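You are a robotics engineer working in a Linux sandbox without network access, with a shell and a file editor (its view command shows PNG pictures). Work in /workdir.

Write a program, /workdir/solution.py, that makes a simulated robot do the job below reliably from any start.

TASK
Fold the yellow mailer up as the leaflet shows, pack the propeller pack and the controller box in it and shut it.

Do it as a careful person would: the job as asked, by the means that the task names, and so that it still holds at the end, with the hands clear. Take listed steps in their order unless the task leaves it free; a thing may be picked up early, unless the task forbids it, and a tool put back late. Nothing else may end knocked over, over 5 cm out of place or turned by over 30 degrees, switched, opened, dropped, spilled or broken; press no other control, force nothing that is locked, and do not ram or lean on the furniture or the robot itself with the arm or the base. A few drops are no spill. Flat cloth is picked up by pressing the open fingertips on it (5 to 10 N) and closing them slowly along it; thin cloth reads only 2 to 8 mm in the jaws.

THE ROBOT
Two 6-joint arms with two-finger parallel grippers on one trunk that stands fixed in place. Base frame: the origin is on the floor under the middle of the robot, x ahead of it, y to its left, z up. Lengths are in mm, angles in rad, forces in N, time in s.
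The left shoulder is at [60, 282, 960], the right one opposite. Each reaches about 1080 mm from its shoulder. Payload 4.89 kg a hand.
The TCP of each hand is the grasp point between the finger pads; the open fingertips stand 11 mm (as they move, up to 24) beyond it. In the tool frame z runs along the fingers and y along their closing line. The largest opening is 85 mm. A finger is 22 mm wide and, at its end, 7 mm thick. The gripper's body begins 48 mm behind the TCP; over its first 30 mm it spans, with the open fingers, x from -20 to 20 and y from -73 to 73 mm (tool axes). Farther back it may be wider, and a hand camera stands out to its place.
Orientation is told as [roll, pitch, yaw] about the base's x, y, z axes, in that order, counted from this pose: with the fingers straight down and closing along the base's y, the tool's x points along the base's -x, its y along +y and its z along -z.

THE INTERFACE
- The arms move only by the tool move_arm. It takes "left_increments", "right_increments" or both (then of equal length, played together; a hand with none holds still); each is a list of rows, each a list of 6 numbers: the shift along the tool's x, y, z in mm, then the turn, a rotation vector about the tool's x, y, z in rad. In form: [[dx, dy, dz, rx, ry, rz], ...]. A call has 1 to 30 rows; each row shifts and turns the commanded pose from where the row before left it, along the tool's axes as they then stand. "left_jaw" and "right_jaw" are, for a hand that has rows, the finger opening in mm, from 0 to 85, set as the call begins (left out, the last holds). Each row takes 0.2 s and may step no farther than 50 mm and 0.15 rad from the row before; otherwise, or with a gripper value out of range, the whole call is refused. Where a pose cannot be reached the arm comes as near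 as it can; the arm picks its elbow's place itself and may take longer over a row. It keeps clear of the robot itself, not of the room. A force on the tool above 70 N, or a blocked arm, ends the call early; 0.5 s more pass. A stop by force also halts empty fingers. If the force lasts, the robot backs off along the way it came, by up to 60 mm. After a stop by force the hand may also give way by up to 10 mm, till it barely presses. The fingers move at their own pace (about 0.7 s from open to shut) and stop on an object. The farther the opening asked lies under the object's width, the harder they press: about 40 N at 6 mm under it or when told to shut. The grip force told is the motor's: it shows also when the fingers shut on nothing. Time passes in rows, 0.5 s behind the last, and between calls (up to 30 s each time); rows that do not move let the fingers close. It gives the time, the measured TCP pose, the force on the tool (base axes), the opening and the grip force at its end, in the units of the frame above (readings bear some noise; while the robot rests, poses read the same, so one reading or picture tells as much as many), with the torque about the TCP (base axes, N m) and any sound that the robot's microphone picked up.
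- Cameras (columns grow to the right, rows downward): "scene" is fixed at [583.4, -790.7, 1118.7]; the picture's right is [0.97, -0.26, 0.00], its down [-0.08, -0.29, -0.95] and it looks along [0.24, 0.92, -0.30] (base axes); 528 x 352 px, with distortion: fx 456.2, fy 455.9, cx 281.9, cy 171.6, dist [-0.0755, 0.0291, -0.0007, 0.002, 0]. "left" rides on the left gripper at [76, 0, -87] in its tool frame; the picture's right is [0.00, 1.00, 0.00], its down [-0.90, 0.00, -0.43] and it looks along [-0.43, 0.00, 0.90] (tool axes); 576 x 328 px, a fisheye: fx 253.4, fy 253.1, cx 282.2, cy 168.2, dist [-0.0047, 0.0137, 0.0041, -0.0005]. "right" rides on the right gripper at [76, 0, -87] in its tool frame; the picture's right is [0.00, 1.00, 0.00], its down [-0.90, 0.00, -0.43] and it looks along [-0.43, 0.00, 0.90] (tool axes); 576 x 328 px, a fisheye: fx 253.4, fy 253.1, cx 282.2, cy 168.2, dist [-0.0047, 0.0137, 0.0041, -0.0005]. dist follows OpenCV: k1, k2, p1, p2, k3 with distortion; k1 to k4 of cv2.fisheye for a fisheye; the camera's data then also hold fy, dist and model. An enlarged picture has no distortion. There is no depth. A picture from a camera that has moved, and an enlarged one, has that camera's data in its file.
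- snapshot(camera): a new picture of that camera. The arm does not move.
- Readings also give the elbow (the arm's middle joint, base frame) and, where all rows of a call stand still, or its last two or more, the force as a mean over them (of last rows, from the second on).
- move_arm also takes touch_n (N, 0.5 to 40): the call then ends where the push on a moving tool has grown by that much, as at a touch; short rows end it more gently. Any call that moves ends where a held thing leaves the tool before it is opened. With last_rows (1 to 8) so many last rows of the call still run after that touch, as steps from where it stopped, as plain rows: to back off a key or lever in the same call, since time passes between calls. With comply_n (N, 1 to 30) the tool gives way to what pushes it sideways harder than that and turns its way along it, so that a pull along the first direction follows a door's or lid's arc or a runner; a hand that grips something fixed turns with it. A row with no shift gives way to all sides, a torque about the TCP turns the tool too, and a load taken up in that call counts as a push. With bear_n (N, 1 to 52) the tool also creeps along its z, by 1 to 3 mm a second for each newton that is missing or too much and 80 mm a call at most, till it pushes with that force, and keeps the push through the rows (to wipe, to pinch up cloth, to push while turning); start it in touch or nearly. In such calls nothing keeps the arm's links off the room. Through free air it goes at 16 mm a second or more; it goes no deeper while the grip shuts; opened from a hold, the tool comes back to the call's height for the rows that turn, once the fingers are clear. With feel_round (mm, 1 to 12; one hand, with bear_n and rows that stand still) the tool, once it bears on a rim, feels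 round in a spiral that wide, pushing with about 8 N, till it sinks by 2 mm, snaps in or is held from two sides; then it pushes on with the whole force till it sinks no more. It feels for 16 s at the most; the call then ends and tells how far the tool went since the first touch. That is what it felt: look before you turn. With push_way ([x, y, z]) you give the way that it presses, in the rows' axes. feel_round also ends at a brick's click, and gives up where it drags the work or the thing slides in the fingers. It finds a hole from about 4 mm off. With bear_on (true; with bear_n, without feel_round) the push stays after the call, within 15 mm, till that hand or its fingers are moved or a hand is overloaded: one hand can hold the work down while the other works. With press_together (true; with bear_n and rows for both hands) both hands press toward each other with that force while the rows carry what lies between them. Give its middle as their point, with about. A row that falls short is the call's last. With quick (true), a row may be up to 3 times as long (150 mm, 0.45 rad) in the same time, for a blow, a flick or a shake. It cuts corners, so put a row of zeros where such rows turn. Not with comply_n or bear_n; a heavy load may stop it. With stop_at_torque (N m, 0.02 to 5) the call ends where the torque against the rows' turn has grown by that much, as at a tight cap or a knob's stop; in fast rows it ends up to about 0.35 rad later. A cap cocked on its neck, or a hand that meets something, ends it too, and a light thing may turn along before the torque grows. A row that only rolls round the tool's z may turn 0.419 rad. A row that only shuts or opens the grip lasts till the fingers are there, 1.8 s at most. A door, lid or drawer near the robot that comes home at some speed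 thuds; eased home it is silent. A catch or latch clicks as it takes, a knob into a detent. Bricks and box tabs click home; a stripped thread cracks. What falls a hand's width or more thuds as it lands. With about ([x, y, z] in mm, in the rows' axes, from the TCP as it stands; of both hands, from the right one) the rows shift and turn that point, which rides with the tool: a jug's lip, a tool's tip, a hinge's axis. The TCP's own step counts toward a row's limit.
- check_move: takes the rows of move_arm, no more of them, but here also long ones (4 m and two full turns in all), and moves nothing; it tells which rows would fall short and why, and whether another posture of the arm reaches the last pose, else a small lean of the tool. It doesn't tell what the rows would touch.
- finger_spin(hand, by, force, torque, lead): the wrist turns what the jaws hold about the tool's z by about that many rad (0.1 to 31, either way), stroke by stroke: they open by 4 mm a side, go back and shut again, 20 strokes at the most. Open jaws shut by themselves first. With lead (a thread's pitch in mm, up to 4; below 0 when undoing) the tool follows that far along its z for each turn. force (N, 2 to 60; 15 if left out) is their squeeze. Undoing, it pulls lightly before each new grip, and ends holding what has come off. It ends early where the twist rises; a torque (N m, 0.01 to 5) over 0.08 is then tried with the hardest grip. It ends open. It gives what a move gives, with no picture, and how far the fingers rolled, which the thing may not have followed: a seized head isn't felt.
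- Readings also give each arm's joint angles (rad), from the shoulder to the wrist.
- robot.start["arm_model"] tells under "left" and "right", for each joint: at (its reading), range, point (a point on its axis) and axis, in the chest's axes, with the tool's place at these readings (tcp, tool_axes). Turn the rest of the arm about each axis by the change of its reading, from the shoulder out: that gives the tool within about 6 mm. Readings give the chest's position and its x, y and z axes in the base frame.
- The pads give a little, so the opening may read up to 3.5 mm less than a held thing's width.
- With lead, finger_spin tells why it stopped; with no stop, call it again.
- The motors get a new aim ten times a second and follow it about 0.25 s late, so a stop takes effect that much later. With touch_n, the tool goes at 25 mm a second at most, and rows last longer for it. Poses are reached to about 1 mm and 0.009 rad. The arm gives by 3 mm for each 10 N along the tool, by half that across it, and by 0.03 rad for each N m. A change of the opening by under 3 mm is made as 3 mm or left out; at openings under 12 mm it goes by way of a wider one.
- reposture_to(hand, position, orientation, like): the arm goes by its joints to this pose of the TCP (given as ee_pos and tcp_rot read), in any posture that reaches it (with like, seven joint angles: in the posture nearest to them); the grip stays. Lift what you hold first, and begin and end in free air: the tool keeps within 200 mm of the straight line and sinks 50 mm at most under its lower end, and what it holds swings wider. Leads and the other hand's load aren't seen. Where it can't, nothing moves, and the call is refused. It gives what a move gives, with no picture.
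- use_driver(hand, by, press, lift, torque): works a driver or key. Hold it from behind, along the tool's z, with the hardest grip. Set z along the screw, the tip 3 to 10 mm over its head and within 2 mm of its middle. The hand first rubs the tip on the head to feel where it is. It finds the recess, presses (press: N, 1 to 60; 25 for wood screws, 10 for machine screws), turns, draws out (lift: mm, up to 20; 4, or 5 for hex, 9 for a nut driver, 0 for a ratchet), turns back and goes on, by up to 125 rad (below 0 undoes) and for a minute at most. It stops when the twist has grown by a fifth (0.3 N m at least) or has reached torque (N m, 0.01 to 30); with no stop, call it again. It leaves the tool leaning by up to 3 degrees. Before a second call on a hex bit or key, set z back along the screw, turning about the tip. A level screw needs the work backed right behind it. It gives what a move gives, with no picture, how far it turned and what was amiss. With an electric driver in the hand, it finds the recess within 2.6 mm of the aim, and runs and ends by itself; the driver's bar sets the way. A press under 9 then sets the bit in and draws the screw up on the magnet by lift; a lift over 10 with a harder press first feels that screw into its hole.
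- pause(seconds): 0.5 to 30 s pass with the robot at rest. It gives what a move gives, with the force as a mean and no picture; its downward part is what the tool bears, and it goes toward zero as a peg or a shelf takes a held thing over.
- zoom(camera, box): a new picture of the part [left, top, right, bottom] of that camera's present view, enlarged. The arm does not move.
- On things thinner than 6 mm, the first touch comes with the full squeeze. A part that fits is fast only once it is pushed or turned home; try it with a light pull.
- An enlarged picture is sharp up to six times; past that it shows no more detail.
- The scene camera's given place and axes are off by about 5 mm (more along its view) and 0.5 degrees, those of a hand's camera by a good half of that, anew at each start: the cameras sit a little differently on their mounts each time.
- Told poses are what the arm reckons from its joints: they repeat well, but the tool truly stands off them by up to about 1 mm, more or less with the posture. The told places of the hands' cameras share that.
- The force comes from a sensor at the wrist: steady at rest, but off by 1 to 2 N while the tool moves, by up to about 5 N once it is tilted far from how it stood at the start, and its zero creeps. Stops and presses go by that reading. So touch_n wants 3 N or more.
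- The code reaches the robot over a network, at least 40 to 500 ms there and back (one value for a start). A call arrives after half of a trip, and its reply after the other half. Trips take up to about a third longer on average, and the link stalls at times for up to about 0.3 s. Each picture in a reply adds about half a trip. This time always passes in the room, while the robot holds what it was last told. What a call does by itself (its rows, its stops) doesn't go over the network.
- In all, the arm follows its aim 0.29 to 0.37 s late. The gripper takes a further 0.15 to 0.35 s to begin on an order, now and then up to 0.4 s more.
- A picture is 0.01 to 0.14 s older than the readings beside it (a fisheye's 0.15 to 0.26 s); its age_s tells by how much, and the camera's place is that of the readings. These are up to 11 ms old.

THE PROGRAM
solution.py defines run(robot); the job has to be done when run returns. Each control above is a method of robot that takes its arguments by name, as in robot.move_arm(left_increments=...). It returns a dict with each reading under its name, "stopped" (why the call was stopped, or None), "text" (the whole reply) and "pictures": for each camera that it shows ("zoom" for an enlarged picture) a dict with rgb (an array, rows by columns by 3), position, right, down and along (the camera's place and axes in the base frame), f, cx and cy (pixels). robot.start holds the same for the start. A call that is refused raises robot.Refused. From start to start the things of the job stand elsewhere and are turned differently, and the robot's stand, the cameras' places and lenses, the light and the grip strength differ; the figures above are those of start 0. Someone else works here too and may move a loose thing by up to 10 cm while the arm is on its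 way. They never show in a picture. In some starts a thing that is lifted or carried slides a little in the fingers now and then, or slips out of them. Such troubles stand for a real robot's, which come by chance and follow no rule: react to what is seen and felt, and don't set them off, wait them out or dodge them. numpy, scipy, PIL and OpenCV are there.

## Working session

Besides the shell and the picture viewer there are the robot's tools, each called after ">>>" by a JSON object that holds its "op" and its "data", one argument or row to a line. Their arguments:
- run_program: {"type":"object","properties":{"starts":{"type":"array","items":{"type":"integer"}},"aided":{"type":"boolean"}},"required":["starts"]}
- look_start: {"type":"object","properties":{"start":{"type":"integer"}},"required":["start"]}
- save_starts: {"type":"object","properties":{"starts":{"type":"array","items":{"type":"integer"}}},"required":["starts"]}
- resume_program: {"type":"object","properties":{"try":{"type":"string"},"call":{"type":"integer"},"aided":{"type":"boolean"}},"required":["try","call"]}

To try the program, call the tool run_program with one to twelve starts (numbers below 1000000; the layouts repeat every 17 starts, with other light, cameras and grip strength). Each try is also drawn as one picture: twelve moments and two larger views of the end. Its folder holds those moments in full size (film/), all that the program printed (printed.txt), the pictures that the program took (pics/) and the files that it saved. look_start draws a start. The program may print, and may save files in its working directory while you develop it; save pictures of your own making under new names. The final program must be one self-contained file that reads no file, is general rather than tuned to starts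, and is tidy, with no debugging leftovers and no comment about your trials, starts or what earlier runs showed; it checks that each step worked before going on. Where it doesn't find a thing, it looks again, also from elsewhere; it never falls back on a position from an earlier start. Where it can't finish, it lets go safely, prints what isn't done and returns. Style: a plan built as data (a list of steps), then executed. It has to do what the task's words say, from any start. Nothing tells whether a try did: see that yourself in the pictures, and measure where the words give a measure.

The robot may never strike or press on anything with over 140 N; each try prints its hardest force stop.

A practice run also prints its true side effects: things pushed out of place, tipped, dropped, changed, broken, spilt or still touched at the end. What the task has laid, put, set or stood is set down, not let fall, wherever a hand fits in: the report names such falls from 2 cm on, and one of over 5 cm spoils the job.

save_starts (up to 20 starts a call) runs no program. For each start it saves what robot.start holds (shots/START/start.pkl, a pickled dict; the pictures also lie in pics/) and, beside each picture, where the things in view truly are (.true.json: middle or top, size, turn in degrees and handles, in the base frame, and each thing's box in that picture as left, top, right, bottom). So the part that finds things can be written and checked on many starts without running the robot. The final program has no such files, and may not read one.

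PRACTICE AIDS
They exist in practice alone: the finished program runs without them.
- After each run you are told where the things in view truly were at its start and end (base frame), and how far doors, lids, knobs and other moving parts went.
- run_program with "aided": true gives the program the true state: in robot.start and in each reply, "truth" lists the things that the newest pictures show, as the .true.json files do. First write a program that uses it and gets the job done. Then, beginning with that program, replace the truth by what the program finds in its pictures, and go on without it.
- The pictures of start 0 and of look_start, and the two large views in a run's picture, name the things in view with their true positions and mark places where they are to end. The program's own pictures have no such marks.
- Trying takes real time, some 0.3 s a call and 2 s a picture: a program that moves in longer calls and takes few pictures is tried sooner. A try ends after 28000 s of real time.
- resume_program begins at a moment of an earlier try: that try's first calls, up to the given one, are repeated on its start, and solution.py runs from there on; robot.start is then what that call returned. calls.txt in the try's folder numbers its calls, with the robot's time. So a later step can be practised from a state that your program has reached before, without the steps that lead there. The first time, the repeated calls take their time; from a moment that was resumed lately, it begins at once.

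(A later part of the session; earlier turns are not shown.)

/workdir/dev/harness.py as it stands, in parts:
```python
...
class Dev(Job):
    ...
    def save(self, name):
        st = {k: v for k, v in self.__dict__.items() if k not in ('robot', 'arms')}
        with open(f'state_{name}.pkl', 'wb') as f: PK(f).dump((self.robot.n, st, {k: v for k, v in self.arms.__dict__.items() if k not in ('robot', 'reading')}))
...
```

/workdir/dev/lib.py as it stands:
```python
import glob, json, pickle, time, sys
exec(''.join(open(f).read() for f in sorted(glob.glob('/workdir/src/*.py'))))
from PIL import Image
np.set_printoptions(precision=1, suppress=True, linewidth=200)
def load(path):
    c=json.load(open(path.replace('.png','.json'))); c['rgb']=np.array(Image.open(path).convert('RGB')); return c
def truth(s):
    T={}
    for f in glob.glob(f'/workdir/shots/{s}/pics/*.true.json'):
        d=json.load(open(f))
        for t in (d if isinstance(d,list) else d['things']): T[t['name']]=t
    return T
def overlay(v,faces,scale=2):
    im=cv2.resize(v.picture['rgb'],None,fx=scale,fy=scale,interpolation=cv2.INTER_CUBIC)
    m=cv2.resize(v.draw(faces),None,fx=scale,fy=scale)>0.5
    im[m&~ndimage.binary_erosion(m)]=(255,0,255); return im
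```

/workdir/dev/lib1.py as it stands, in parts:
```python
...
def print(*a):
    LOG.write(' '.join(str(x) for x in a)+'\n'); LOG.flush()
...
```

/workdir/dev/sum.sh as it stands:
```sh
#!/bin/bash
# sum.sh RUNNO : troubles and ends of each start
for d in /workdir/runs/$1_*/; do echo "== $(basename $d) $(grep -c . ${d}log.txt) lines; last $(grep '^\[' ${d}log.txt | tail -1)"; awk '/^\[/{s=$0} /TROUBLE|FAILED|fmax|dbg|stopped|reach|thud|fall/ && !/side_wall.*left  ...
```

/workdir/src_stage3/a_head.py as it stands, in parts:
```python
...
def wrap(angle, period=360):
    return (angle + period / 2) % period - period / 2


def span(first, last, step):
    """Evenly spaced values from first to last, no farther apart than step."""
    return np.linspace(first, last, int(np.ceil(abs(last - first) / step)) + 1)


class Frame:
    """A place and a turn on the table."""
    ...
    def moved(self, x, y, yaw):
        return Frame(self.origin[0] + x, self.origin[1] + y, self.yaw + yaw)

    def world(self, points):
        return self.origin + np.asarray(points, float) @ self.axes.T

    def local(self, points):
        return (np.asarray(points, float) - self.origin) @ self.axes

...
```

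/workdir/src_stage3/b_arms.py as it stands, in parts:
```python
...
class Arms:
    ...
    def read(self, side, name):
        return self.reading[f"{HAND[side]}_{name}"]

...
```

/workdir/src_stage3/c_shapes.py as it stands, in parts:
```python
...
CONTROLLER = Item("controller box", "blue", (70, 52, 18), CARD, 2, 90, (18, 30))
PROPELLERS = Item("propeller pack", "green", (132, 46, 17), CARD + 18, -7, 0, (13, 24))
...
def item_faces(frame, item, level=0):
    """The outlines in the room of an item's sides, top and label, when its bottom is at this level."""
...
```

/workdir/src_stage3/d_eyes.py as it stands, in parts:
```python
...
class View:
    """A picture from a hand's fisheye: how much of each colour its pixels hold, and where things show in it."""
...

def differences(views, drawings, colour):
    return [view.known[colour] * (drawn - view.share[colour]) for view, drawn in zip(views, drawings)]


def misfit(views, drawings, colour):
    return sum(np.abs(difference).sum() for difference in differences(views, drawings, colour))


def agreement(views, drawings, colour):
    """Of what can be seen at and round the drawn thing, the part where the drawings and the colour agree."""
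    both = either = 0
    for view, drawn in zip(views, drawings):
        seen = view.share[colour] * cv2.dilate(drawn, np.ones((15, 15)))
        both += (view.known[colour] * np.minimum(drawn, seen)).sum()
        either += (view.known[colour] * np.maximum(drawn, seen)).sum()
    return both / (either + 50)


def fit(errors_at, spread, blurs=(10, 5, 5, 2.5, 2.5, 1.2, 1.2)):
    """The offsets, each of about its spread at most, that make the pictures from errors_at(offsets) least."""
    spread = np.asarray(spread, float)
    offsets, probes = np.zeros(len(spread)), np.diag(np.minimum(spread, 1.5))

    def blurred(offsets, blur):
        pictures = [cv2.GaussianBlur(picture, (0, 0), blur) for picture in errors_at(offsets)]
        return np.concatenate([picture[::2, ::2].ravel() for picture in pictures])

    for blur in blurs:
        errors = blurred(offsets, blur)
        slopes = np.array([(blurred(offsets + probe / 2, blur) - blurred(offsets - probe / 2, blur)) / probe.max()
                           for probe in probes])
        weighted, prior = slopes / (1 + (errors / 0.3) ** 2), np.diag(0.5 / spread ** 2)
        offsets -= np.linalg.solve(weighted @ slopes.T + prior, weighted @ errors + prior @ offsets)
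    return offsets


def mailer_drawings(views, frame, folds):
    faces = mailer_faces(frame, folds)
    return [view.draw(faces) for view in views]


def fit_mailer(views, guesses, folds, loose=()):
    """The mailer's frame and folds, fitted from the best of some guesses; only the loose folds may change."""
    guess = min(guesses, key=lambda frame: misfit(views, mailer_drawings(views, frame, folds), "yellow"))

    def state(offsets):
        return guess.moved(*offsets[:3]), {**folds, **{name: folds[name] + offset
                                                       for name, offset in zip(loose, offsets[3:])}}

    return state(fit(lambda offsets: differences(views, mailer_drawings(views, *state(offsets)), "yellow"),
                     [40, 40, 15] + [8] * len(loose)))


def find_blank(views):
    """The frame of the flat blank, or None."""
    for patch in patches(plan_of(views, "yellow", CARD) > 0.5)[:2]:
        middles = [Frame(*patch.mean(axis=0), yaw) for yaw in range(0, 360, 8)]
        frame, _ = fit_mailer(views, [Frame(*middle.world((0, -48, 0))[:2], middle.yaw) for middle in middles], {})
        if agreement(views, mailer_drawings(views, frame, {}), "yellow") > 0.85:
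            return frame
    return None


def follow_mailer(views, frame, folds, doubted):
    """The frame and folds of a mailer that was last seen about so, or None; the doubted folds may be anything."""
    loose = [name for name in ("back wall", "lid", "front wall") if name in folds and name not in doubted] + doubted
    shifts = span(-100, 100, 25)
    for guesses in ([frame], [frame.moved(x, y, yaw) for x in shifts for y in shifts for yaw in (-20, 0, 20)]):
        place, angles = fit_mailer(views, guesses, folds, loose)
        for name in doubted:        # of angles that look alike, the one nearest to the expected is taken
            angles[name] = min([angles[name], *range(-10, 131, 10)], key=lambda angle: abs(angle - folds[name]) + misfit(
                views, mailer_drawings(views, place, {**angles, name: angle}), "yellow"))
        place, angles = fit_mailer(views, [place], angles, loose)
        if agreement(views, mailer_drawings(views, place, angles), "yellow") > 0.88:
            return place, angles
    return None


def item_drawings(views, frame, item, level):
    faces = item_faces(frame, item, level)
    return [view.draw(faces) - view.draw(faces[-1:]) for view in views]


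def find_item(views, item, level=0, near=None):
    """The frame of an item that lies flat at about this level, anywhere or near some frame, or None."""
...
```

>>> {"op": "run_program", "data": {
  "starts": [0,1,3,6,8,12],
  "aided": true
}}

```text
start 0: the program ran to its end; ended at 876 s after 311 calls; force stops 0; side effects: none; picture: runs/044_start0/film.png
truly, at the start (base frame, mm): yellow mailer middle [730.0, -10.0, 752.0], turned -122.0 degrees; propeller pack middle [948.0, 307.0, 758.0], turned 28.0 degrees; yellow mailer inside top [733.0, -12.0, 753.0], turned -122.0 degrees; controller box middle [778.0, -283.0, 759.0], turned 90.0 degrees; yellow mailer right inner wall middle [629.0, -170.0, 752.0], turned to -0.0 degrees (shut 90.0, open 0.0); yellow mailer right wall top middle [647.0, -141.0, 752.0], turned to -0.0 degrees (shut 90.0, open 0.0); yellow mailer right front ear middle [603.0, -57.0, 752.0], turned to -0.0 degrees (shut 90.0, open 0.0); yellow mailer right outer wall middle [666.0, -111.0, 752.0], turned to 0.0 degrees (shut 90.0, open 0.0); yellow mailer left front ear middle [718.0, 125.0, 752.0], turned to -0.0 degrees (shut 90.0, open 0.0); yellow mailer right back ear middle [741.0, -144.0, 752.0], turned to -0.0 degrees (shut 90.0, open 0.0); yellow mailer front wall middle [660.0, 34.0, 752.0], turned to -0.0 degrees (shut 90.0, open 0.0); yellow mailer left wall top middle [812.0, 121.0, 752.0], turned to -0.0 degrees (shut 90.0, open 0.0); yellow mailer left inner wall middle [830.0, 150.0, 752.0], turned to -0.0 degrees (shut 90.0, open 0.0); yellow mailer left outer wall middle [794.0, 92.0, 752.0], turned to 0.0 degrees (shut 90.0, open 0.0); yellow mailer right lid wing middle [815.0, -182.0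, 752.0], turned to -0.0 degrees (shut 90.0, open 0.0)
truly, at the end (base frame, mm): yellow mailer middle [680.0, 35.0, 751.0], turned -94.0 degrees; propeller pack middle [694.0, 284.0, 758.0], turned -95.0 degrees; yellow mailer inside top [684.0, 35.0, 753.0], turned -94.0 degrees; controller box middle [684.0, 34.0, 762.0], turned 176.0 degrees; yellow mailer left lid wing middle [753.0, 130.0, 862.0], turned to 3.6 degrees (shut 90.0, open 0.0); yellow mailer left wall top middle [686.0, 120.0, 814.0], turned to 93.4 degrees (shut 90.0, open 0.0); yellow mailer left outer wall middle [687.0, 124.0, 783.0], turned to 89.6 degrees (shut 90.0, open 0.0); yellow mailer left front ear middle [657.0, 122.0, 782.0], turned to 89.4 degrees (shut 90.0, open 0.0); yellow mailer left inner wall middle [686.0, 117.0, 783.0], turned to 85.9 degrees (shut 90.0, open 0.0); yellow mailer left back ear middle [715.0, 118.0, 782.0], turned to 89.4 degrees (shut 90.0, open 0.0); yellow mailer right lid wing middle [740.0, -69.0, 862.0], turned to -0.0 degrees (shut 90.0, open 0.0); yellow mailer tuck flap middle [771.0, 29.0, 936.0], turned to 0.2 degrees (shut 90.0, open 0.0); yellow mailer right wall top middle [674.0, -50.0, 814.0], turned to 92.8 degrees (shut 90.0, open 0.0); yellow mailer lid middle [747.0, 30.0, 862.0], turned to -17.0 degrees (shut 90.0, open 0.0); yellow mailer right outer wall middle [674.0, -53.0, 783.0], turned to 89.6 degrees (shut 90.0, open 0.0); yellow mailer front wall middle [628.0, 39.0, 783.0], turned to 89.5 degrees (shut 90.0, open 0.0)
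truly, parts that move: yellow mailer right inner wall turns from 90 (shut) to 0 (open) degrees: -0 at the start, -0 to 109.4 on the way, 86.6 at the end; yellow mailer right wall top turns from 90 (shut) to 0 (open) degrees: -0 at the start, -0 to 99.4 on the way, 92.8 at the end; yellow mailer right front ear turns from 90 (shut) to 0 (open) degrees: -0 at the start, -24.6 to 160.9 on the way, 89.6 at the end; yellow mailer right outer wall turns from 90 (shut) to 0 (open) degrees: 0 at the start, 0 to 90.4 on the way, 89.6 at the end; yellow mailer left front ear turns from 90 (shut) to 0 (open) degrees: -0 at the start, -24.6 to 156.8 on the way, 89.4 at the end; yellow mailer right back ear turns from 90 (shut) to 0 (open) degrees: -0 at the start, -42.7 to 151.9 on the way, 89.4 at the end; yellow mailer front wall turns from 90 (shut) to 0 (open) degrees: -0 at the start, -2.6 to 145.3 on the way, 89.5 at the end; yellow mailer left wall top turns from 90 (shut) to 0 (open) degrees: -0 at the start, -0 to 99.7 on the way, 93.4 at the end

start 1: the program ran to its end; ended at 911 s after 332 calls; force stops 0; side effects: none; picture: runs/044_start1/film.png
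truly, at the start (base frame, mm): yellow mailer middle [807.0, 186.0, 752.0], turned -152.0 degrees; propeller pack middle [815.0, 440.0, 758.0], turned 110.0 degrees; yellow mailer inside top [809.0, 182.0, 753.0], turned -152.0 degrees; controller box middle [677.0, -147.0, 759.0], turned -51.0 degrees; yellow mailer right inner wall middle [640.0, 98.0, 752.0], turned to -0.0 degrees (shut 90.0, open 0.0); yellow mailer right front ear middle [674.0, 208.0, 752.0], turned to -0.0 degrees (shut 90.0, open 0.0); yellow mailer front wall middle [768.0, 259.0, 752.0], turned to -0.0 degrees (shut 90.0, open 0.0); yellow mailer right wall top middle [670.0, 114.0, 752.0], turned to -0.0 degrees (shut 90.0, open 0.0); yellow mailer right lid wing middle [794.0, -6.0, 752.0], turned to -0.0 degrees (shut 90.0, open 0.0); yellow mailer right back ear middle [749.0, 64.0, 752.0], turned to -0.0 degrees (shut 90.0, open 0.0); red plug middle [651.0, -403.0, 757.0], turned 0.0 degrees; yellow mailer right outer wall middle [701.0, 130.0, 752.0], turned to 0.0 degrees (shut 90.0, open 0.0)
truly, at the end (base frame, mm): yellow mailer middle [703.0, 47.0, 751.0], turned -87.0 degrees; propeller pack middle [701.0, 47.0, 779.0], turned 92.0 degrees; yellow mailer inside top [707.0, 47.0, 753.0], turned -87.0 degrees; controller box middle [709.0, 48.0, 762.0], turned 4.0 degrees; yellow mailer right wall top middle [707.0, -38.0, 814.0], turned to 92.6 degrees (shut 90.0, open 0.0); yellow mailer left wall top middle [699.0, 132.0, 814.0], turned to 92.6 degrees (shut 90.0, open 0.0); yellow mailer right front ear middle [678.0, -39.0, 782.0], turned to 89.4 degrees (shut 90.0, open 0.0); yellow mailer right lid wing middle [708.0, -30.0, 789.0], turned to 89.0 degrees (shut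 90.0, open 0.0); yellow mailer left lid wing middle [700.0, 125.0, 789.0], turned to 89.0 degrees (shut 90.0, open 0.0); yellow mailer right outer wall middle [707.0, -41.0, 783.0], turned to 89.6 degrees (shut 90.0, open 0.0); yellow mailer left outer wall middle [698.0, 136.0, 783.0], turned to 89.6 degrees (shut 90.0, open 0.0); yellow mailer right inner wall middle [707.0, -34.0, 784.0], turned to 86.7 degrees (shut 90.0, open 0.0); yellow mailer left inner wall middle [699.0, 129.0, 784.0], turned to 86.7 degrees (shut 90.0, open 0.0); yellow mailer lid middle [703.0, 47.0, 812.0], turned to 91.4 degrees (shut 90.0, open 0.0)
truly, parts that move: yellow mailer right inner wall turns from 90 (shut) to 0 (open) degrees: -0 at the start, -0 to 109 on the way, 86.7 at the end; yellow mailer right front ear turns from 90 (shut) to 0 (open) degrees: -0 at the start, -25.6 to 159.6 on the way, 89.4 at the end; yellow mailer front wall turns from 90 (shut) to 0 (open) degrees: -0 at the start, -2.6 to 145.6 on the way, 89.2 at the end; yellow mailer right wall top turns from 90 (shut) to 0 (open) degrees: -0 at the start, -0 to 99.4 on the way, 92.6 at the end; yellow mailer right lid wing turns from 90 (shut) to 0 (open) degrees: -0 at the start, -0 to 158.6 on the way, 89 at the end; yellow mailer right back ear turns from 90 (shut) to 0 (open) degrees: -0 at the start, -35 to 150.5 on the way, 89.5 at the end; yellow mailer right outer wall turns from 90 (shut) to 0 (open) degrees: 0 at the start, 0 to 90.4 on the way, 89.6 at the end; yellow mailer left front ear turns from 90 (shut) to 0 (open) degrees: -0 at the start, -25.6 to 159 on the way, 89.4 at the end

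start 3: the program ran to its end; ended at 875 s after 348 calls; force stops 0; side effects: none; picture: runs/044_start3/film.png
truly, at the start (base frame, mm): yellow mailer middle [789.0, 75.0, 752.0], turned -107.0 degrees; propeller pack middle [1000.0, 315.0, 758.0], turned 56.0 degrees; yellow mailer inside top [793.0, 73.0, 753.0], turned -107.0 degrees; controller box middle [814.0, -266.0, 759.0], turned -113.0 degrees; yellow mailer left front ear middle [743.0, 201.0, 752.0], turned to -0.0 degrees (shut 90.0, open 0.0); yellow mailer front wall middle [710.0, 99.0, 752.0], turned to -0.0 degrees (shut 90.0, open 0.0); yellow mailer left wall top middle [835.0, 222.0, 752.0], turned to -0.0 degrees (shut 90.0, open 0.0); yellow mailer left inner wall middle [845.0, 255.0, 752.0], turned to -0.0 degrees (shut 90.0, open 0.0); yellow mailer left outer wall middle [825.0, 189.0, 752.0], turned to 0.0 degrees (shut 90.0, open 0.0); red plug middle [701.0, -403.0, 757.0], turned 0.0 degrees; yellow mailer right front ear middle [679.0, -4.0, 752.0], turned to -0.0 degrees (shut 90.0, open 0.0)
truly, at the end (base frame, mm): yellow mailer middle [739.0, 37.0, 751.0], turned -89.0 degrees; propeller pack middle [735.0, 39.0, 779.0], turned -90.0 degrees; yellow mailer inside top [743.0, 37.0, 753.0], turned -89.0 degrees; controller box middle [746.0, 37.0, 762.0], turned -178.0 degrees; yellow mailer right wall top middle [740.0, -48.0, 814.0], turned to 90.5 degrees (shut 90.0, open 0.0); yellow mailer left wall top middle [738.0, 122.0, 814.0], turned to 93.5 degrees (shut 90.0, open 0.0); yellow mailer right lid wing middle [742.0, -40.0, 789.0], turned to 89.0 degrees (shut 90.0, open 0.0); yellow mailer right outer wall middle [740.0, -51.0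, 783.0], turned to 89.6 degrees (shut 90.0, open 0.0); yellow mailer right inner wall middle [740.0, -44.0, 784.0], turned to 88.8 degrees (shut 90.0, open 0.0); yellow mailer left lid wing middle [739.0, 115.0, 789.0], turned to 89.0 degrees (shut 90.0, open 0.0); yellow mailer left outer wall middle [738.0, 126.0, 783.0], turned to 89.6 degrees (shut 90.0, open 0.0)
truly, parts that move: yellow mailer left front ear turns from 90 (shut) to 0 (open) degrees: -0 at the start, -26.9 to 162.9 on the way, 89.4 at the end; yellow mailer front wall turns from 90 (shut) to 0 (open) degrees: -0 at the start, -2.5 to 146.1 on the way, 89.2 at the end; yellow mailer left wall top turns from 90 (shut) to 0 (open) degrees: -0 at the start, -0 to 99.5 on the way, 93.5 at the end; yellow mailer left inner wall turns from 90 (shut) to 0 (open) degrees: -0 at the start, -0 to 110 on the way, 85.9 at the end; yellow mailer left outer wall turns from 90 (shut) to 0 (open) degrees: 0 at the start, 0 to 90.4 on the way, 89.6 at the end; yellow mailer right front ear turns from 90 (shut) to 0 (open) degrees: -0 at the start, -26.9 to 161 on the way, 89.4 at the end; yellow mailer right inner wall turns from 90 (shut) to 0 (open) degrees: -0 at the start, -0 to 108.5 on the way, 88.8 at the end; yellow mailer right wall top turns from 90 (shut) to 0 (open) degrees: -0 at the start, -0 to 99.4 on the way, 90.5 at the end

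start 6: the program ran to its end; ended at 310 s after 101 calls; force stops 0; side effects: mailer is still touched; picture: runs/044_start6/film.png
truly, at the start (base frame, mm): yellow mailer middle [828.0, 77.0, 752.0], turned 33.0 degrees; propeller pack middle [877.0, 488.0, 758.0], turned -85.0 degrees; yellow mailer inside top [826.0, 81.0, 753.0], turned 33.0 degrees; controller box middle [870.0, -183.0, 759.0], turned 52.0 degrees; yellow mailer left inner wall middle [670.0, -26.0, 752.0], turned to -0.0 degrees (shut 90.0, open 0.0); yellow mailer tuck flap middle [696.0, 280.0, 751.0], turned to 0.0 degrees (shut 90.0, open 0.0); yellow mailer left wall top middle [699.0, -8.0, 752.0], turned to -0.0 degrees (shut 90.0, open 0.0); yellow mailer left lid wing middle [655.0, 160.0, 752.0], turned to -0.0 degrees (shut 90.0, open 0.0); yellow mailer left outer wall middle [728.0, 12.0, 752.0], turned to 0.0 degrees (shut 90.0, open 0.0); yellow mailer left back ear middle [694.0, 87.0, 752.0], turned to -0.0 degrees (shut 90.0, open 0.0); yellow mailer left front ear middle [783.0, -50.0, 752.0], turned to -0.0 degrees (shut 90.0, open 0.0); yellow mailer lid middle [738.0, 215.0, 752.0], turned to -0.0 degrees (shut 90.0, open 0.0)
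truly, at the end (base frame, mm): yellow mailer middle [700.0, 32.0, 751.0], turned -94.0 degrees; propeller pack middle [877.0, 488.0, 758.0], turned -85.0 degrees; yellow mailer inside top [704.0, 32.0, 753.0], turned -94.0 degrees; controller box middle [846.0, -331.0, 759.0], turned 0.0 degrees; yellow mailer front wall middle [617.0, 37.0, 751.0], turned to -0.1 degrees (shut 90.0, open 0.0); yellow mailer back wall middle [783.0, 27.0, 751.0], turned to -0.0 degrees (shut 90.0, open 0.0); yellow mailer left front ear middle [625.0, 145.0, 751.0], turned to 0.1 degrees (shut 90.0, open 0.0); yellow mailer left outer wall middle [707.0, 152.0, 751.0], turned to -0.0 degrees (shut 90.0, open 0.0); yellow mailer right front ear middle [611.0, -70.0, 751.0], turned to 0.1 degrees (shut 90.0, open 0.0); yellow mailer right outer wall middle [692.0, -88.0, 752.0], turned to 0.1 degrees (shut 90.0, open 0.0); yellow mailer left back ear middle [788.0, 134.0, 752.0], turned to 0.1 degrees (shut 90.0, open 0.0); yellow mailer right back ear middle [774.0, -81.0, 752.0], turned to 0.1 degrees (shut 90.0, open 0.0); yellow mailer left wall top middle [709.0, 187.0, 752.0], turned to 0.0 degrees (shut 90.0, open 0.0); yellow mailer right wall top middle [690.0, -123.0, 752.0], turned to 0.0 degrees (shut 90.0, open 0.0); yellow mailer left inner wall middle [712.0, 220.0, 752.0], turned to -0.0 degrees (shut 90.0, open 0.0); yellow mailer lid middle [864.0, 21.0, 752.0], turned to 0.1 degrees (shut 90.0, open 0.0)
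truly, parts that move: yellow mailer left inner wall turns from 90 (shut) to 0 (open) degrees: -0 at the start, -0 to -0 on the way, -0 at the end; yellow mailer tuck flap turns from 90 (shut) to 0 (open) degrees: 0 at the start, 0 to 0 on the way, 0 at the end; yellow mailer left wall top turns from 90 (shut) to 0 (open) degrees: -0 at the start, -0 to -0 on the way, 0 at the end; yellow mailer left lid wing turns from 90 (shut) to 0 (open) degrees: -0 at the start, -0 to 0.1 on the way, 0.1 at the end; yellow mailer left outer wall turns from 90 (shut) to 0 (open) degrees: 0 at the start, 0 to 0 on the way, -0 at the end; yellow mailer left back ear turns from 90 (shut) to 0 (open) degrees: -0 at the start, -0 to 0.1 on the way, 0.1 at the end; yellow mailer left front ear turns from 90 (shut) to 0 (open) degrees: -0 at the start, -0 to 0.1 on the way, 0.1 at the end; yellow mailer lid turns from 90 (shut) to 0 (open) degrees: -0 at the start, -0.5 to 0.1 on the way, 0.1 at the end

start 8: the program ran to its end; ended at 295 s after 94 calls; force stops 0; side effects: mailer is still touched; picture: runs/044_start8/film.png
truly, at the start (base frame, mm): yellow mailer middle [721.0, 57.0, 751.0], turned -77.0 degrees; propeller pack middle [772.0, 348.0, 758.0], turned -11.0 degrees; yellow mailer inside top [725.0, 58.0, 753.0], turned -77.0 degrees; controller box middle [910.0, -124.0, 759.0], turned -168.0 degrees; yellow mailer left inner wall middle [678.0, 241.0, 751.0], turned to -0.0 degrees (shut 90.0, open 0.0); yellow mailer left wall top middle [686.0, 208.0, 751.0], turned to -0.0 degrees (shut 90.0, open 0.0); yellow mailer left outer wall middle [694.0, 174.0, 751.0], turned to -0.0 degrees (shut 90.0, open 0.0); yellow mailer right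 front ear middle [666.0, -66.0, 751.0], turned to -0.0 degrees (shut 90.0, open 0.0); yellow mailer left front ear middle [617.0, 143.0, 751.0], turned to -0.0 degrees (shut 90.0, open 0.0); red plug middle [651.0, -403.0, 757.0], turned 0.0 degrees; yellow mailer left back ear middle [776.0, 180.0, 751.0], turned to 0.0 degrees (shut 90.0, open 0.0); yellow mailer right inner wall middle [764.0, -127.0, 751.0], turned to -0.0 degrees (shut 90.0, open 0.0); yellow mailer right wall top middle [756.0, -94.0, 751.0], turned to -0.0 degrees (shut 90.0, open 0.0); yellow mailer right outer wall middle [748.0, -60.0, 751.0], turned to -0.0 degrees (shut 90.0, open 0.0); yellow mailer front wall middle [640.0, 38.0, 751.0], turned to 0.0 degrees (shut 90.0, open 0.0); yellow plug middle [714.0, -410.0, 756.0], turned 0.0 degrees
truly, at the end (base frame, mm): yellow mailer middle [636.0, 15.0, 751.0], turned -106.0 degrees; propeller pack middle [799.0, 409.0, 758.0], turned 0.0 degrees; yellow mailer inside top [640.0, 14.0, 753.0], turned -106.0 degrees; controller box middle [799.0, -330.0, 759.0], turned 180.0 degrees; yellow mailer front wall middle [556.0, 38.0, 751.0], turned to -0.1 degrees (shut 90.0, open 0.0); yellow mailer back wall middle [716.0, -8.0, 752.0], turned to 0.0 degrees (shut 90.0, open 0.0); yellow mailer left outer wall middle [669.0, 130.0, 752.0], turned to 0.0 degrees (shut 90.0, open 0.0); yellow mailer left front ear middle [587.0, 141.0, 752.0], turned to 0.5 degrees (shut 90.0, open 0.0); yellow mailer right front ear middle [527.0, -66.0, 751.0], turned to 0.0 degrees (shut 90.0, open 0.0); yellow mailer right outer wall middle [602.0, -100.0, 752.0], turned to 0.2 degrees (shut 90.0, open 0.0); yellow mailer left back ear middle [744.0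, 95.0, 752.0], turned to 0.1 degrees (shut 90.0, open 0.0); yellow mailer left wall top middle [679.0, 164.0, 752.0], turned to 0.0 degrees (shut 90.0, open 0.0); yellow mailer right back ear middle [684.0, -111.0, 752.0], turned to 0.1 degrees (shut 90.0, open 0.0); yellow mailer right wall top middle [593.0, -134.0, 752.0], turned to 0.0 degrees (shut 90.0, open 0.0); yellow mailer left inner wall middle [688.0, 196.0, 752.0], turned to -0.0 degrees (shut 90.0, open 0.0); yellow mailer lid middle [794.0, -31.0, 752.0], turned to -0.0 degrees (shut 90.0, open 0.0)
truly, parts that move: yellow mailer left inner wall turns from 90 (shut) to 0 (open) degrees: -0 at the start, -0 to -0 on the way, -0 at the end; yellow mailer left wall top turns from 90 (shut) to 0 (open) degrees: -0 at the start, -0 to 0.1 on the way, 0 at the end; yellow mailer left outer wall turns from 90 (shut) to 0 (open) degrees: -0 at the start, -0.2 to 0.2 on the way, 0 at the end; yellow mailer right front ear turns from 90 (shut) to 0 (open) degrees: -0 at the start, -0 to -0 on the way, 0 at the end; yellow mailer left front ear turns from 90 (shut) to 0 (open) degrees: -0 at the start, -0 to 0.5 on the way, 0.5 at the end; yellow mailer left back ear turns from 90 (shut) to 0 (open) degrees: 0 at the start, 0 to 0.1 on the way, 0.1 at the end; yellow mailer right inner wall turns from 90 (shut) to 0 (open) degrees: -0 at the start, -0 to -0 on the way, 0 at the end; yellow mailer right wall top turns from 90 (shut) to 0 (open) degrees: -0 at the start, -0 to -0 on the way, 0 at the end

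start 12: the program ran to its end; ended at 394 s after 150 calls; force stops 0; side effects: mailer front is still touched; picture: runs/044_start12/film.png
truly, at the start (base frame, mm): yellow mailer middle [800.0, 27.0, 752.0], turned 33.0 degrees; propeller pack middle [970.0, 287.0, 758.0], turned -109.0 degrees; yellow mailer inside top [798.0, 30.0, 753.0], turned 33.0 degrees; controller box middle [910.0, -300.0, 759.0], turned -51.0 degrees; yellow mailer left lid wing middle [627.0, 111.0, 752.0], turned to -0.0 degrees (shut 90.0, open 0.0); yellow mailer tuck flap middle [670.0, 230.0, 752.0], turned to 0.0 degrees (shut 90.0, open 0.0); yellow mailer lid middle [712.0, 165.0, 752.0], turned to 0.0 degrees (shut 90.0, open 0.0); yellow mailer left back ear middle [666.0, 37.0, 752.0], turned to -0.0 degrees (shut 90.0, open 0.0); red plug middle [701.0, -503.0, 757.0], turned 0.0 degrees; yellow mailer back wall middle [755.0, 97.0, 752.0], turned to -0.1 degrees (shut 90.0, open 0.0); yellow mailer right lid wing middle [796.0, 219.0, 752.0], turned to -0.0 degrees (shut 90.0, open 0.0); yellow mailer left wall top middle [670.0, -57.0, 752.0], turned to -0.0 degrees (shut 90.0, open 0.0); yellow mailer left outer wall middle [699.0, -38.0, 752.0], turned to -0.0 degrees (shut 90.0, open 0.0); yellow mailer left inner wall middle [641.0, -75.0, 752.0], turned to -0.0 degrees (shut 90.0, open 0.0)
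truly, at the end (base frame, mm): yellow mailer middle [736.0, 18.0, 751.0], turned -102.0 degrees; propeller pack middle [849.0, 411.0, 758.0], turned 180.0 degrees; yellow mailer inside top [739.0, 17.0, 753.0], turned -102.0 degrees; controller box middle [910.0, -300.0, 759.0], turned -51.0 degrees; yellow mailer front wall middle [685.0, 29.0, 783.0], turned to 90.1 degrees (shut 90.0, open 0.0); yellow mailer right front ear middle [658.0, -75.0, 782.0], turned to -12.3 degrees (shut 90.0, open 0.0); yellow mailer right outer wall middle [710.0, -100.0, 752.0], turned to 0.0 degrees (shut 90.0, open 0.0); yellow mailer back wall middle [788.0, 6.0, 783.0], turned to 85.7 degrees (shut 90.0, open 0.0); yellow mailer left front ear middle [725.0, 106.0, 782.0], turned to 92.8 degrees (shut 90.0, open 0.0); yellow mailer lid middle [795.0, 5.0, 864.0], turned to -1.0 degrees (shut 90.0, open 0.0); yellow mailer right back ear middle [776.0, -99.0, 781.0], turned to -28.8 degrees (shut 90.0, open 0.0); yellow mailer right wall top middle [702.0, -134.0, 752.0], turned to 0.0 degrees (shut 90.0, open 0.0); yellow mailer right lid wing middle [774.0, -93.0, 864.0], turned to 0.0 degrees (shut 90.0, open 0.0); yellow mailer right inner wall middle [695.0, -167.0, 752.0], turned to -0.0 degrees (shut 90.0, open 0.0); yellow mailer left outer wall middle [761.0, 135.0, 752.0], turned to 0.2 degrees (shut 90.0, open 0.0); yellow mailer tuck flap middle [802.0, 3.0, 941.0], turned to 0.7 degrees (shut 90.0, open 0.0)
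truly, parts that move: yellow mailer left lid wing turns from 90 (shut) to 0 (open) degrees: -0 at the start, -1 to 0.5 on the way, -1 at the end; yellow mailer tuck flap turns from 90 (shut) to 0 (open) degrees: 0 at the start, 0 to 0.8 on the way, 0.7 at the end; yellow mailer lid turns from 90 (shut) to 0 (open) degrees: 0 at the start, -15.4 to 5.2 on the way, -1 at the end; yellow mailer left back ear turns from 90 (shut) to 0 (open) degrees: -0 at the start, -53.4 to 0.1 on the way, -29.5 at the end; yellow mailer back wall turns from 90 (shut) to 0 (open) degrees: -0.1 at the start, -0.2 to 153.4 on the way, 85.7 at the end; yellow mailer right lid wing turns from 90 (shut) to 0 (open) degrees: -0 at the start, -0 to -0 on the way, 0 at the end; yellow mailer left wall top turns from 90 (shut) to 0 (open) degrees: -0 at the start, -0 to -0 on the way, 0 at the end; yellow mailer left outer wall turns from 90 (shut) to 0 (open) degrees: -0 at the start, -0 to 0.6 on the way, 0.2 at the end
```

```bash
cd /workdir; dev/sum.sh 044
```

```text
== 044_start0 74 lines; last [19] @267 pack green
[11] @96 ears 1
  TROUBLE the right back ear stands at -22 degrees
    dbg BW=85 LBE=85 LW=4 box [676.0, 34.0] -94.0 tilt 0 err [-0.3 -0.5 -0.7] 
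[19] @267 pack green
  TROUBLE the propeller pack hangs askew in the fingers
    dbg LW=4 box [680.0, 35.0] -94.0 tilt 0 err [ 0.3  0.9 -0.8] 
      #300 pick:615 left hand out of reach, approached as far as the arm can: row 10 (row 10: joint 6 at its end (1 is at the shou
  TROUBLE out of reach
    dbg LID=-17 LW=4 box [680.0, 35.0] -94.0 tilt 0 err [ 0.7  0.6 -0.8] 
      #310 pick:615 left hand out of reach, approached as far as the arm can: row 10 (row 10: joint 6 at its end (1 is at the shou
  TROUBLE out of reach
    dbg LID=-17 LW=4 box [680.0, 35.0] -94.0 tilt 0 err [ 0.4  0.5 -0.8] 
FAILED out of reach
== 044_start1 67 lines; last [24] @328 end
[24] @328 end
    dbg LW=89 RW=89 box [703.0, 47.0] -87.0 tilt 0 err [ 1.9  1.9 -0.5] 
== 044_start12 36 lines; last [10] @78 ears -1
[10] @78 ears -1
  TROUBLE the left back ear stands at -28 degrees
    dbg BW=84 LBE=-29 RBE=-29 RFE=-12 box [730.0, 22.0] -102.0 tilt 0 err [ 0.8 -0.1  0.1] 
  TROUBLE the left back ear stands at -28 degrees
    dbg BW=86 RBE=-29 RFE=-12 box [733.0, 20.0] -102.0 tilt 0 err [ 0.7 -0.1 -0.2] 
  TROUBLE the left back ear stands at -28 degrees
    dbg BW=86 LFE=93 RBE=-29 RFE=-12 box [736.0, 18.0] -102.0 tilt 0 err [ 0.2  0.2 -0.4] 
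FAILED the left back ear stands at -28 degrees
== 044_start3 70 lines; last [24] @344 end
[24] @344 end
    dbg LW=89 RW=89 box [739.0, 37.0] -89.0 tilt 0 err [ 2.1  1.5 -0.9] 
== 044_start6 32 lines; last [8] @53 back_wall
[8] @53 back_wall
  TROUBLE the back wall stands at -25 degrees
    dbg  box [725.0, 36.0] -92.0 tilt 0 err [-3.  -0.2  0.4] 
  TROUBLE the back wall stands at -17 degrees
    dbg  box [711.0, 33.0] -94.0 tilt 0 err [-2.2  0.7  0.5] 
  TROUBLE the back wall stands at 20 degrees
    dbg  box [700.0, 32.0] -94.0 tilt 0 err [-3.3  1.5  0.3] 
FAILED the back wall stands at 20 degrees
== 044_start8 30 lines; last [8] @46 back_wall
[8] @46 back_wall
  TROUBLE the back wall stands at -32 degrees
    dbg  box [669.0, 28.0] -98.0 tilt 0 err [-2.   0.1  0.4] 
  TROUBLE the back wall stands at -3 degrees
    dbg  box [654.0, 20.0] -103.0 tilt 0 err [-1.9  0.3  0.4] 
  TROUBLE the back wall stands at 16 degrees
    dbg  box [636.0, 15.0] -106.0 tilt 0 err [-1.1  0.9  0.1] 
FAILED the back wall stands at 16 degrees
```

```bash
cd /workdir
for s in 6 8; do sed -n '/^\[7\]/,/TROUBLE/p' runs/044_start$s/detail.txt | cut -c1-140; grep "found blank\|edge" runs/044_start$s/log.txt | tail -2; done; sed -n '/^\[8\]/,/^\[9\]/p' runs/044_start12/log.txt | cut -c1-150;  sed -n '/^\[8\]/,/^\[9\]/p' runs/044_start12/detail.txt | head -9 | cut -c1-150; for s in 0 1 3; do sed -n '/^\[8\]/,/^\[9\]/p' runs/044_start$s/log.txt | cut -c1-150; done
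```

```text
[7] @53 align
[8] @53 back_wall
  #54 131.3 hover:503 R FL [-0.1, 0.1, -1.2] w0.0 FR [-0.7, -0.4, 0.7] w0.0
  #55 133.9 back_wall:738 R FL [-0.1, -0.1, -1.2] w0.0 FR [-0.1, 0.0, 2.0] w0.0
  #56 138.6 back_wall:740 L FL [-0.8, -0.4, -1.4] w0.0 FR [-0.8, 0.3, 2.4] w0.0
  #57 140.7 back_wall:741 R FL [-0.8, -0.4, -1.5] w0.0 FR [0.5, 0.0, 0.5] w0.0
  #58 143.5 hover:503 R FL [-1.2, 0.1, -1.5] w0.0 FR [0.6, 0.6, 5.2] w85.1
  #59 145.9 press:513 R FL [-1.3, -0.1, -1.5] w0.0 FR [-1.2, 0.0, 29.6] w85.5
  #60 153.7 back_wall:746 L FL [-0.7, 0.5, -0.9] w0.0 FR [-1.0, 0.3, 29.8] w85.5
  #61 164.5 wait:189  FL [-0.7, 0.6, -0.8] w0.0 FR [-0.7, 0.6, 29.6] w85.5
  #62 172.0 back_wall:748 L FL [0.1, -0.5, -1.6] w0.0 FR [-0.8, 0.8, 29.6] w85.5
  #63 176.7 inspect:590 L FL [-0.3, 0.4, -1.2] w0.0 FR [-0.7, 1.4, 29.7] w85.5
  #65 181.3 inspect:590 L FL [0.1, -0.2, -1.1] w0.0 FR [-0.8, 1.0, 29.5] w85.5
    #66 saw BW=-25 LID=54 |  box [725.0, 36.0] -92.0 tilt 0 err [-3.  -0.2  0.4]
  TROUBLE the back wall stands at -25 degrees
    found blank [720.3  39.2] 270 err [-2.7  0.2  0.4] 6 views
    found edge 647.3
[7] @46 align
[8] @46 back_wall
  #47 111.8 hover:503 R FL [-0.9, 0.4, -0.4] w0.0 FR [0.6, -0.5, -0.2] w0.0
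  #48 114.6 back_wall:738 R FL [-1.1, 0.5, -0.2] w0.0 FR [0.9, -0.5, 1.2] w0.0
  #49 119.2 back_wall:740 L FL [-0.7, 0.4, 0.1] w0.0 FR [0.3, 0.5, 1.5] w0.0
  #50 121.4 back_wall:741 R FL [-1.2, -0.1, 0.7] w0.0 FR [0.5, -0.2, -1.1] w0.0
  #51 124.2 hover:503 R FL [-0.6, -0.1, 0.4] w0.0 FR [0.8, -1.0, -0.6] w85.0
  #52 126.7 press:513 R FL [-1.0, -0.4, 1.0] w0.0 FR [0.3, -3.5, 29.6] w85.8
  #53 134.6 back_wall:746 L FL [-0.5, -0.4, 0.7] w0.0 FR [0.5, -3.1, 30.3] w85.8
  #54 145.5 wait:189  FL [-0.6, -0.2, 0.5] w0.0 FR [0.6, -2.8, 30.0] w85.8
  #55 152.2 back_wall:748 L FL [-0.7, 1.0, -0.5] w0.0 FR [1.0, -3.3, 29.6] w85.8
  #56 156.9 inspect:590 L FL [-0.3, 0.7, 0.6] w0.0 FR [0.6, -2.4, 29.8] w85.8
  #58 161.7 inspect:590 L FL [-0.2, 0.5, 0.0] w0.0 FR [0.7, -2.8, 29.9] w85.8
    #59 saw BW=-32 LID=69 |  box [669.0, 28.0] -98.0 tilt 0 err [-2.   0.1  0.4]
  TROUBLE the back wall stands at -32 degrees
    found blank [666.   38.6] 268 err [-1.   0.6 -0.1] 6 views
    found edge 598.6
[8] @53 back_wall
    #66 saw BW=90 LID=3 | LBE=-29 RBE=-29 box [723.0, 24.0] -101.0 tilt 0 err [ 0.2  0.6 -0.1]
[9] @66 front_wall
[8] @53 back_wall
  #54 117.8 hover:503 R FL [1.5, -0.3, 0.0] w0.0 FR [0.0, -0.4, 0.6] w0.0
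  #55 120.2 back_wall:738 R FL [1.3, 0.0, 0.2] w0.0 FR [0.7, -0.1, 2.5] w0.0
  #56 124.8 back_wall:740 L FL [4.4, 0.6, -1.6] w0.0 FR [0.3, 0.4, 1.7] w0.0
  #57 126.8 back_wall:741 R FL [4.3, 0.7, -1.7] w0.0 FR [0.6, 0.0, -0.4] w0.0
  #58 129.3 hover:503 R FL [3.5, 0.4, -1.4] w0.0 FR [0.9, 1.6, 2.6] w85.1
  #59 131.5 press:513 R FL [4.1, 0.9, -2.0] w0.0 FR [0.1, -0.6, 29.1] w85.7
  #60 138.3 back_wall:746 L FL [16.9, 4.9, 11.9] w0.0 FR [1.6, -5.2, 28.8] w85.7
  #61 148.9 wait:189  FL [8.6, 3.7, 6.4] w0.0 FR [1.4, -4.7, 28.6] w85.7
[8] @52 back_wall
    #65 saw BW=87 LID=4 | LBE=-22 RBE=-22 box [670.0, 34.0] -94.0 tilt 0 err [-1.1  0.8 -0.1]
[9] @65 front_wall
[8] @42 back_wall
    #55 saw BW=86 LID=4 | LBE=-17 RBE=-17 box [673.0, 39.0] -91.0 tilt 0 err [0.5 1.5 0.7]
[9] @55 front_wall
[8] @46 back_wall
    #59 saw BW=85 LID=4 | BW=87 LBE=-16 RBE=-16 box [718.0, 37.0] -89.0 tilt 0 err [ 1.3 -0.7  0. ]
    #69 saw BW=88 LID=3 | LBE=-20 RBE=-20 box [718.0, 37.0] -89.0 tilt 0 err [ 1.  -0.3  0. ]
[9] @69 front_wall
```

```bash
cd /workdir && sed -n '/^\[19\]/,/TROUBLE/p' runs/044_start0/detail.txt | cut -c1-140 | tail -12; ls runs/044_start0/pics | grep png | tail -12 | tr '\n' ' '
```

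```text
  #275 777.7 grasp:630 L FL [-0.1, -0.9, 0.4] w68.3 FR [-0.3, 0.3, 0.4] w0.0
  #276 779.1 grasp:632 L FL [0.3, -1.2, 0.2] w68.3 FR [-0.1, 0.7, 0.8] w0.0
  #277 781.8 grasp:634 L FL [-0.6, -1.4, 0.9] w45.6 FR [-0.1, 0.3, 0.8] w0.0
  #278 783.1 carry:640 L FL [0.4, -1.8, -0.7] w45.6 FR [0.1, 0.5, 0.1] w0.0
  #279 786.8 carry:640 L FL [0.5, -0.9, -1.3] w45.6 FR [-0.2, 0.5, 0.1] w0.0
  #280 791.1 inspect:590 R FL [0.5, -0.9, -1.2] w45.6 FR [-0.2, 0.4, 0.1] w0.0
  #282 796.0 inspect:590 R FL [-0.3, -1.0, -1.3] w45.6 FR [0.4, 0.9, 0.5] w0.0
    #283 saw BW=91 LID=-18 FW=92 | LID=-17 LIW=86 LW=4 LWT=93 RWT=93 box [680.0, 35.0] -94.0 tilt 0 err [ 0.3  0.9 -0.8]
  #284 802.9 hover:503 R FL [-0.1, -1.5, -1.1] w45.6 FR [0.5, 1.0, 1.1] w0.0
  #285 805.0 carry:640 L FL [-0.3, -1.3, -0.6] w45.6 FR [1.0, 1.3, 1.0] w0.0
    item green 75 None None err None None
  TROUBLE the propeller pack hangs askew in the fingers
316_right.png 319_left.png 327_right.png 329_right.png 332_left.png 333_zoom.png 343_right.png 345_right.png 348_zoom.png 353_right.png 356_right.png 359_zoom.png 
```

```bash
cd /workdir && cat > /tmp/t.py <<'E'
exec(open('/workdir/dev/lib.py').read())
class UPK(pickle.Unpickler):
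    def persistent_load(s, i): return globals()[i]
n,st,ar=UPK(open('runs/044_start0/state_19.pkl','rb')).load()
v=View(load('runs/044_start0/pics/332_left.png'),st['mounts'][-1])
b=st['box']; beside=Frame(*b.world((-250,-7,0))[:2],b.yaw)
d=item_drawings([v],beside,PROPELLERS,75); print(agreement([v],d,'green'))
ag=agreement
def agreement(*a): r=ag(*a); print('agree',r); return 1
f=find_item([v],PROPELLERS,75,beside); print(f.origin,f.yaw,beside.origin,beside.yaw)
Image.fromarray(np.hstack([overlay(v,item_faces(f,PROPELLERS,75),1),np.dstack([v.share['green']*255,v.known['green']*128,d[0]*255]).astype(np.uint8)])).save('/tmp/o.png')
E
python3 /tmp/t.py
```

```text
0.53705436
agree 0.5395143
[694.  275.3 750. ] 267.39343973100506 [694.5 285.2 750. ] 265.16857623980155
```

View /tmp/o.png

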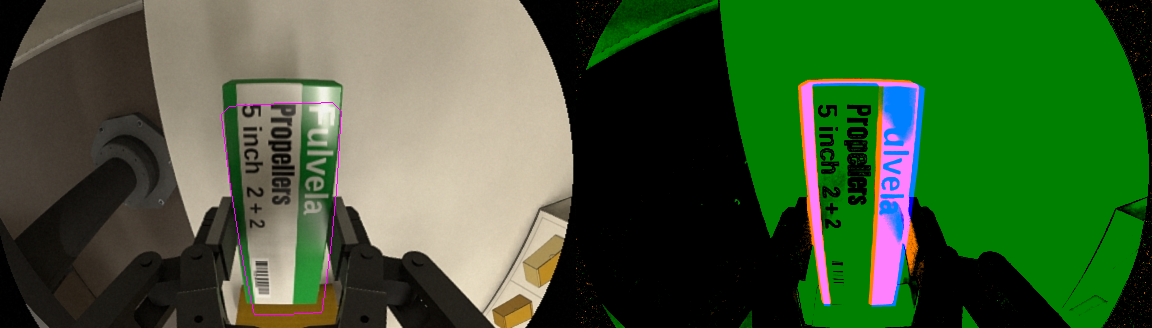

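```bash
cd /workdir && python3 - <<'E'
import pickle,numpy as np
s=pickle.load(open('shots/0/start.pkl','rb'))
for h in ('left','right'):
    m=s['arm_model'][h]; 
    j=m['joints'] if 'joints' in m else m
    print(h, j[-1] if isinstance(j,list) else {k:(v[-1] if isinstance(v,list) else v) for k,v in j.items()}, m.get('tool_axes'))
print([k for k in s if 'joint' in k or 'hear' in k or 'sound' in k])
E
python3 - <<'E'
import os; os.chdir('/workdir')
s=open('src/d_eyes.py').read()
a=s.index("def differences("); b=s.index("def fit(errors_at")
s=s[:a]+'''def differences(views, drawings, colour):
    """Pictures of drawing less colour; glare and print take colour from an item, so a lack counts little there."""
    gaps = [view.known[colour] * (drawn - view.share[colour]) for view, drawn in zip(views, drawings)]
    return gaps if colour == "yellow" else [np.minimum(gap, 0.35 * gap) for gap in gaps]


def misfit(views, drawings, colour):
    return sum(np.abs(gap).sum() for gap in differences(views, drawings, colour))


def agreement(views, drawings, colour):
    """Of what can be seen at and round the drawn thing, the part where the drawings and the colour agree."""
    right = wrong = 0
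    for view, drawn, gap in zip(views, drawings, differences(views, drawings, colour)):
        right += (view.known[colour] * np.minimum(drawn, view.share[colour])).sum()
        wrong += (np.abs(gap) * cv2.dilate(drawn, np.ones((15, 15)))).sum()
    return right / (right + wrong + 50)


'''+s[b:]
a=s.index("def follow_mailer("); b=s.index("def item_drawings")
s=s[:a]+'''def follow_mailer(views, frame, folds, doubted):
    """The frame and folds of a mailer that was last seen about so, or None; the doubted folds may be anything."""
    loose = [name for name in ("back wall", "lid", "front wall") if name in folds and name not in doubted] + doubted
    shifts = span(-100, 100, 25)
    for guesses in ([frame], [frame.moved(x, y, yaw) for x in shifts for y in shifts for yaw in (-20, 0, 20)]):
        place, angles = min(guesses, key=lambda guess: mailer_misfit(views, guess, folds)), dict(folds)
        for _ in range(2):
            for name in doubted:    # of angles that look alike, the one nearest to the expected is taken
                angles[name] = min([angles[name], *range(-40, 131, 10)], key=lambda angle: abs(angle - folds[name])
                                   + mailer_misfit(views, place, {**angles, name: angle}))
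            place, angles = fit_mailer(views, place, angles, loose)
        if agreement(views, mailer_drawings(views, place, angles), "yellow") > 0.88:
            return place, angles
    return None


'''+s[b:]
s=s.replace('''def fit_mailer(views, guesses, folds, loose=()):
    """The mailer's frame and folds, fitted from the best of some guesses; only the loose folds may change."""
    guess = min(guesses, key=lambda frame: misfit(views, mailer_drawings(views, frame, folds), "yellow"))

''','''def mailer_misfit(views, frame, folds):
    return misfit(views, mailer_drawings(views, frame, folds), "yellow")


def fit_mailer(views, guess, folds, loose=()):
    """The mailer's frame and folds, fitted from a guess; only the loose folds may change."""
''')
s=s.replace('''        frame, _ = fit_mailer(views, [Frame(*middle.world((0, -48, 0))[:2], middle.yaw) for middle in middles], {})
''','''        guesses = [Frame(*middle.world((0, -48, 0))[:2], middle.yaw) for middle in middles]
        frame, _ = fit_mailer(views, min(guesses, key=lambda guess: mailer_misfit(views, guess, {})), {})
''')
open('src/d_eyes.py','w').write(s)
E
cat > /tmp/t.py <<'E'
exec(open('/workdir/dev/lib.py').read())
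class UPK(pickle.Unpickler):
    def persistent_load(s, i): return globals()[i]
ag=agreement; A=[0]
def agreement(*a): A[0]=ag(*a); return 1
n,st,ar=UPK(open('runs/044_start0/state_19.pkl','rb')).load()
v=View(load('runs/044_start0/pics/332_left.png'),st['mounts'][-1])
b=st['box']; beside=Frame(*b.world((-250,-7,0))[:2],b.yaw)
f=find_item([v],PROPELLERS,75,beside); print(beside.local(f.origin),f.yaw-beside.yaw,A)
for d in sorted(glob.glob('runs/035_*')):
    s=int(d.split('start')[1]); T=truth(s); fs=sorted(f for f in glob.glob(d+'/pics/*.png') if not f.split('/')[-1].startswith('000') and ('left' in f or 'right' in f))[:6]
    M={'l':np.zeros(6),'r':np.zeros(6)}; V=[View(load(f),M[f.split('_')[-1][0]]) for f in fs]
    out=[s]
    for it in (CONTROLLER,PROPELLERS):
        f=find_item(V,it); t=T.get(it.name); out+=[t and np.r_[f.origin[:2]-t['centre'][:2],wrap(f.yaw-t['yaw'],180)],round(float(A[0]),2)]
        f=find_item(V,it,0,Frame(*T['yellow mailer']['centre'][:2],0)); out+=['absent',round(float(A[0]),2)]
    print(*out)
E
python3 /tmp/t.py
```

```text
left {'at': -0.00297, 'range': [-3.05433, 3.05433], 'point': [563.7, 287.5, 239.4], 'axis': [-0.0009, 0.0003, 1.0], 'slides': False, 'tcp': 97.3, 'tool_axes': [0.0009, -0.0003, -1.0]} [[-1.0, -0.0001, -0.0009], [-0.0001, 1.0, -0.0003], [0.0009, -0.0003, -1.0]]
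right {'at': 0.20735, 'range': [-3.05433, 3.05433], 'point': [529.3, -184.5, 269.7], 'axis': [-0.0003, 0.0002, -1.0], 'slides': False, 'tcp': 127.6, 'tool_axes': [-0.0003, 0.0002, -1.0]} [[-1.0, 0.0002, 0.0003], [0.0002, 1.0, 0.0002], [-0.0003, 0.0002, -1.0]]
['left_joint angles', 'right_joint angles']
[ 9.5 -0.   0. ] 1.6762003629136188 [np.float32(0.67923546)]
1 [ 3.3 -1.4 -0.3] 0.77 absent 0.0 [ 1.3  2.9 -0.9] 0.78 absent 0.0
10 [-0.1 -5.5  0.3] 0.74 absent 0.0 [-3.9 -1.7 -0.1] 0.86 absent 0.0
12 [-2.4 -1.  -0.3] 0.75 absent 0.02 [-0.9  0.1  0.2] 0.73 absent 0.02
13 [ 1.7 -2.4  0.5] 0.78 absent 0.02 [ 1.2 -4.5  0.6] 0.78 absent 0.04
14 [-2.2 -0.6  2.1] 0.69 absent 0.02 [-2.1  1.   0.4] 0.7 absent 0.0
3 [ 0.9 -2.6  0.3] 0.74 absent 0.0 [ 0.3 -2.1  0.6] 0.8 absent 0.0
6 [-1.1  0.8  0.3] 0.82 absent 0.06 [-2.6  0.2 -1.4] 0.76 absent 0.04
7 [ 3.  -0.3 -0.7] 0.73 absent 0.02 [ 2.4 -0.4  0.5] 0.76 absent 0.03
8 [ 0.2 -0.6  0.2] 0.78 absent 0.0 [-1.2 -1.8  0.4] 0.71 absent 0.0
9 [-2.1 -3.6 -2.7] 0.61 absent 0.01 [-6.2 -1.3  1. ] 0.65 absent 0.01
```

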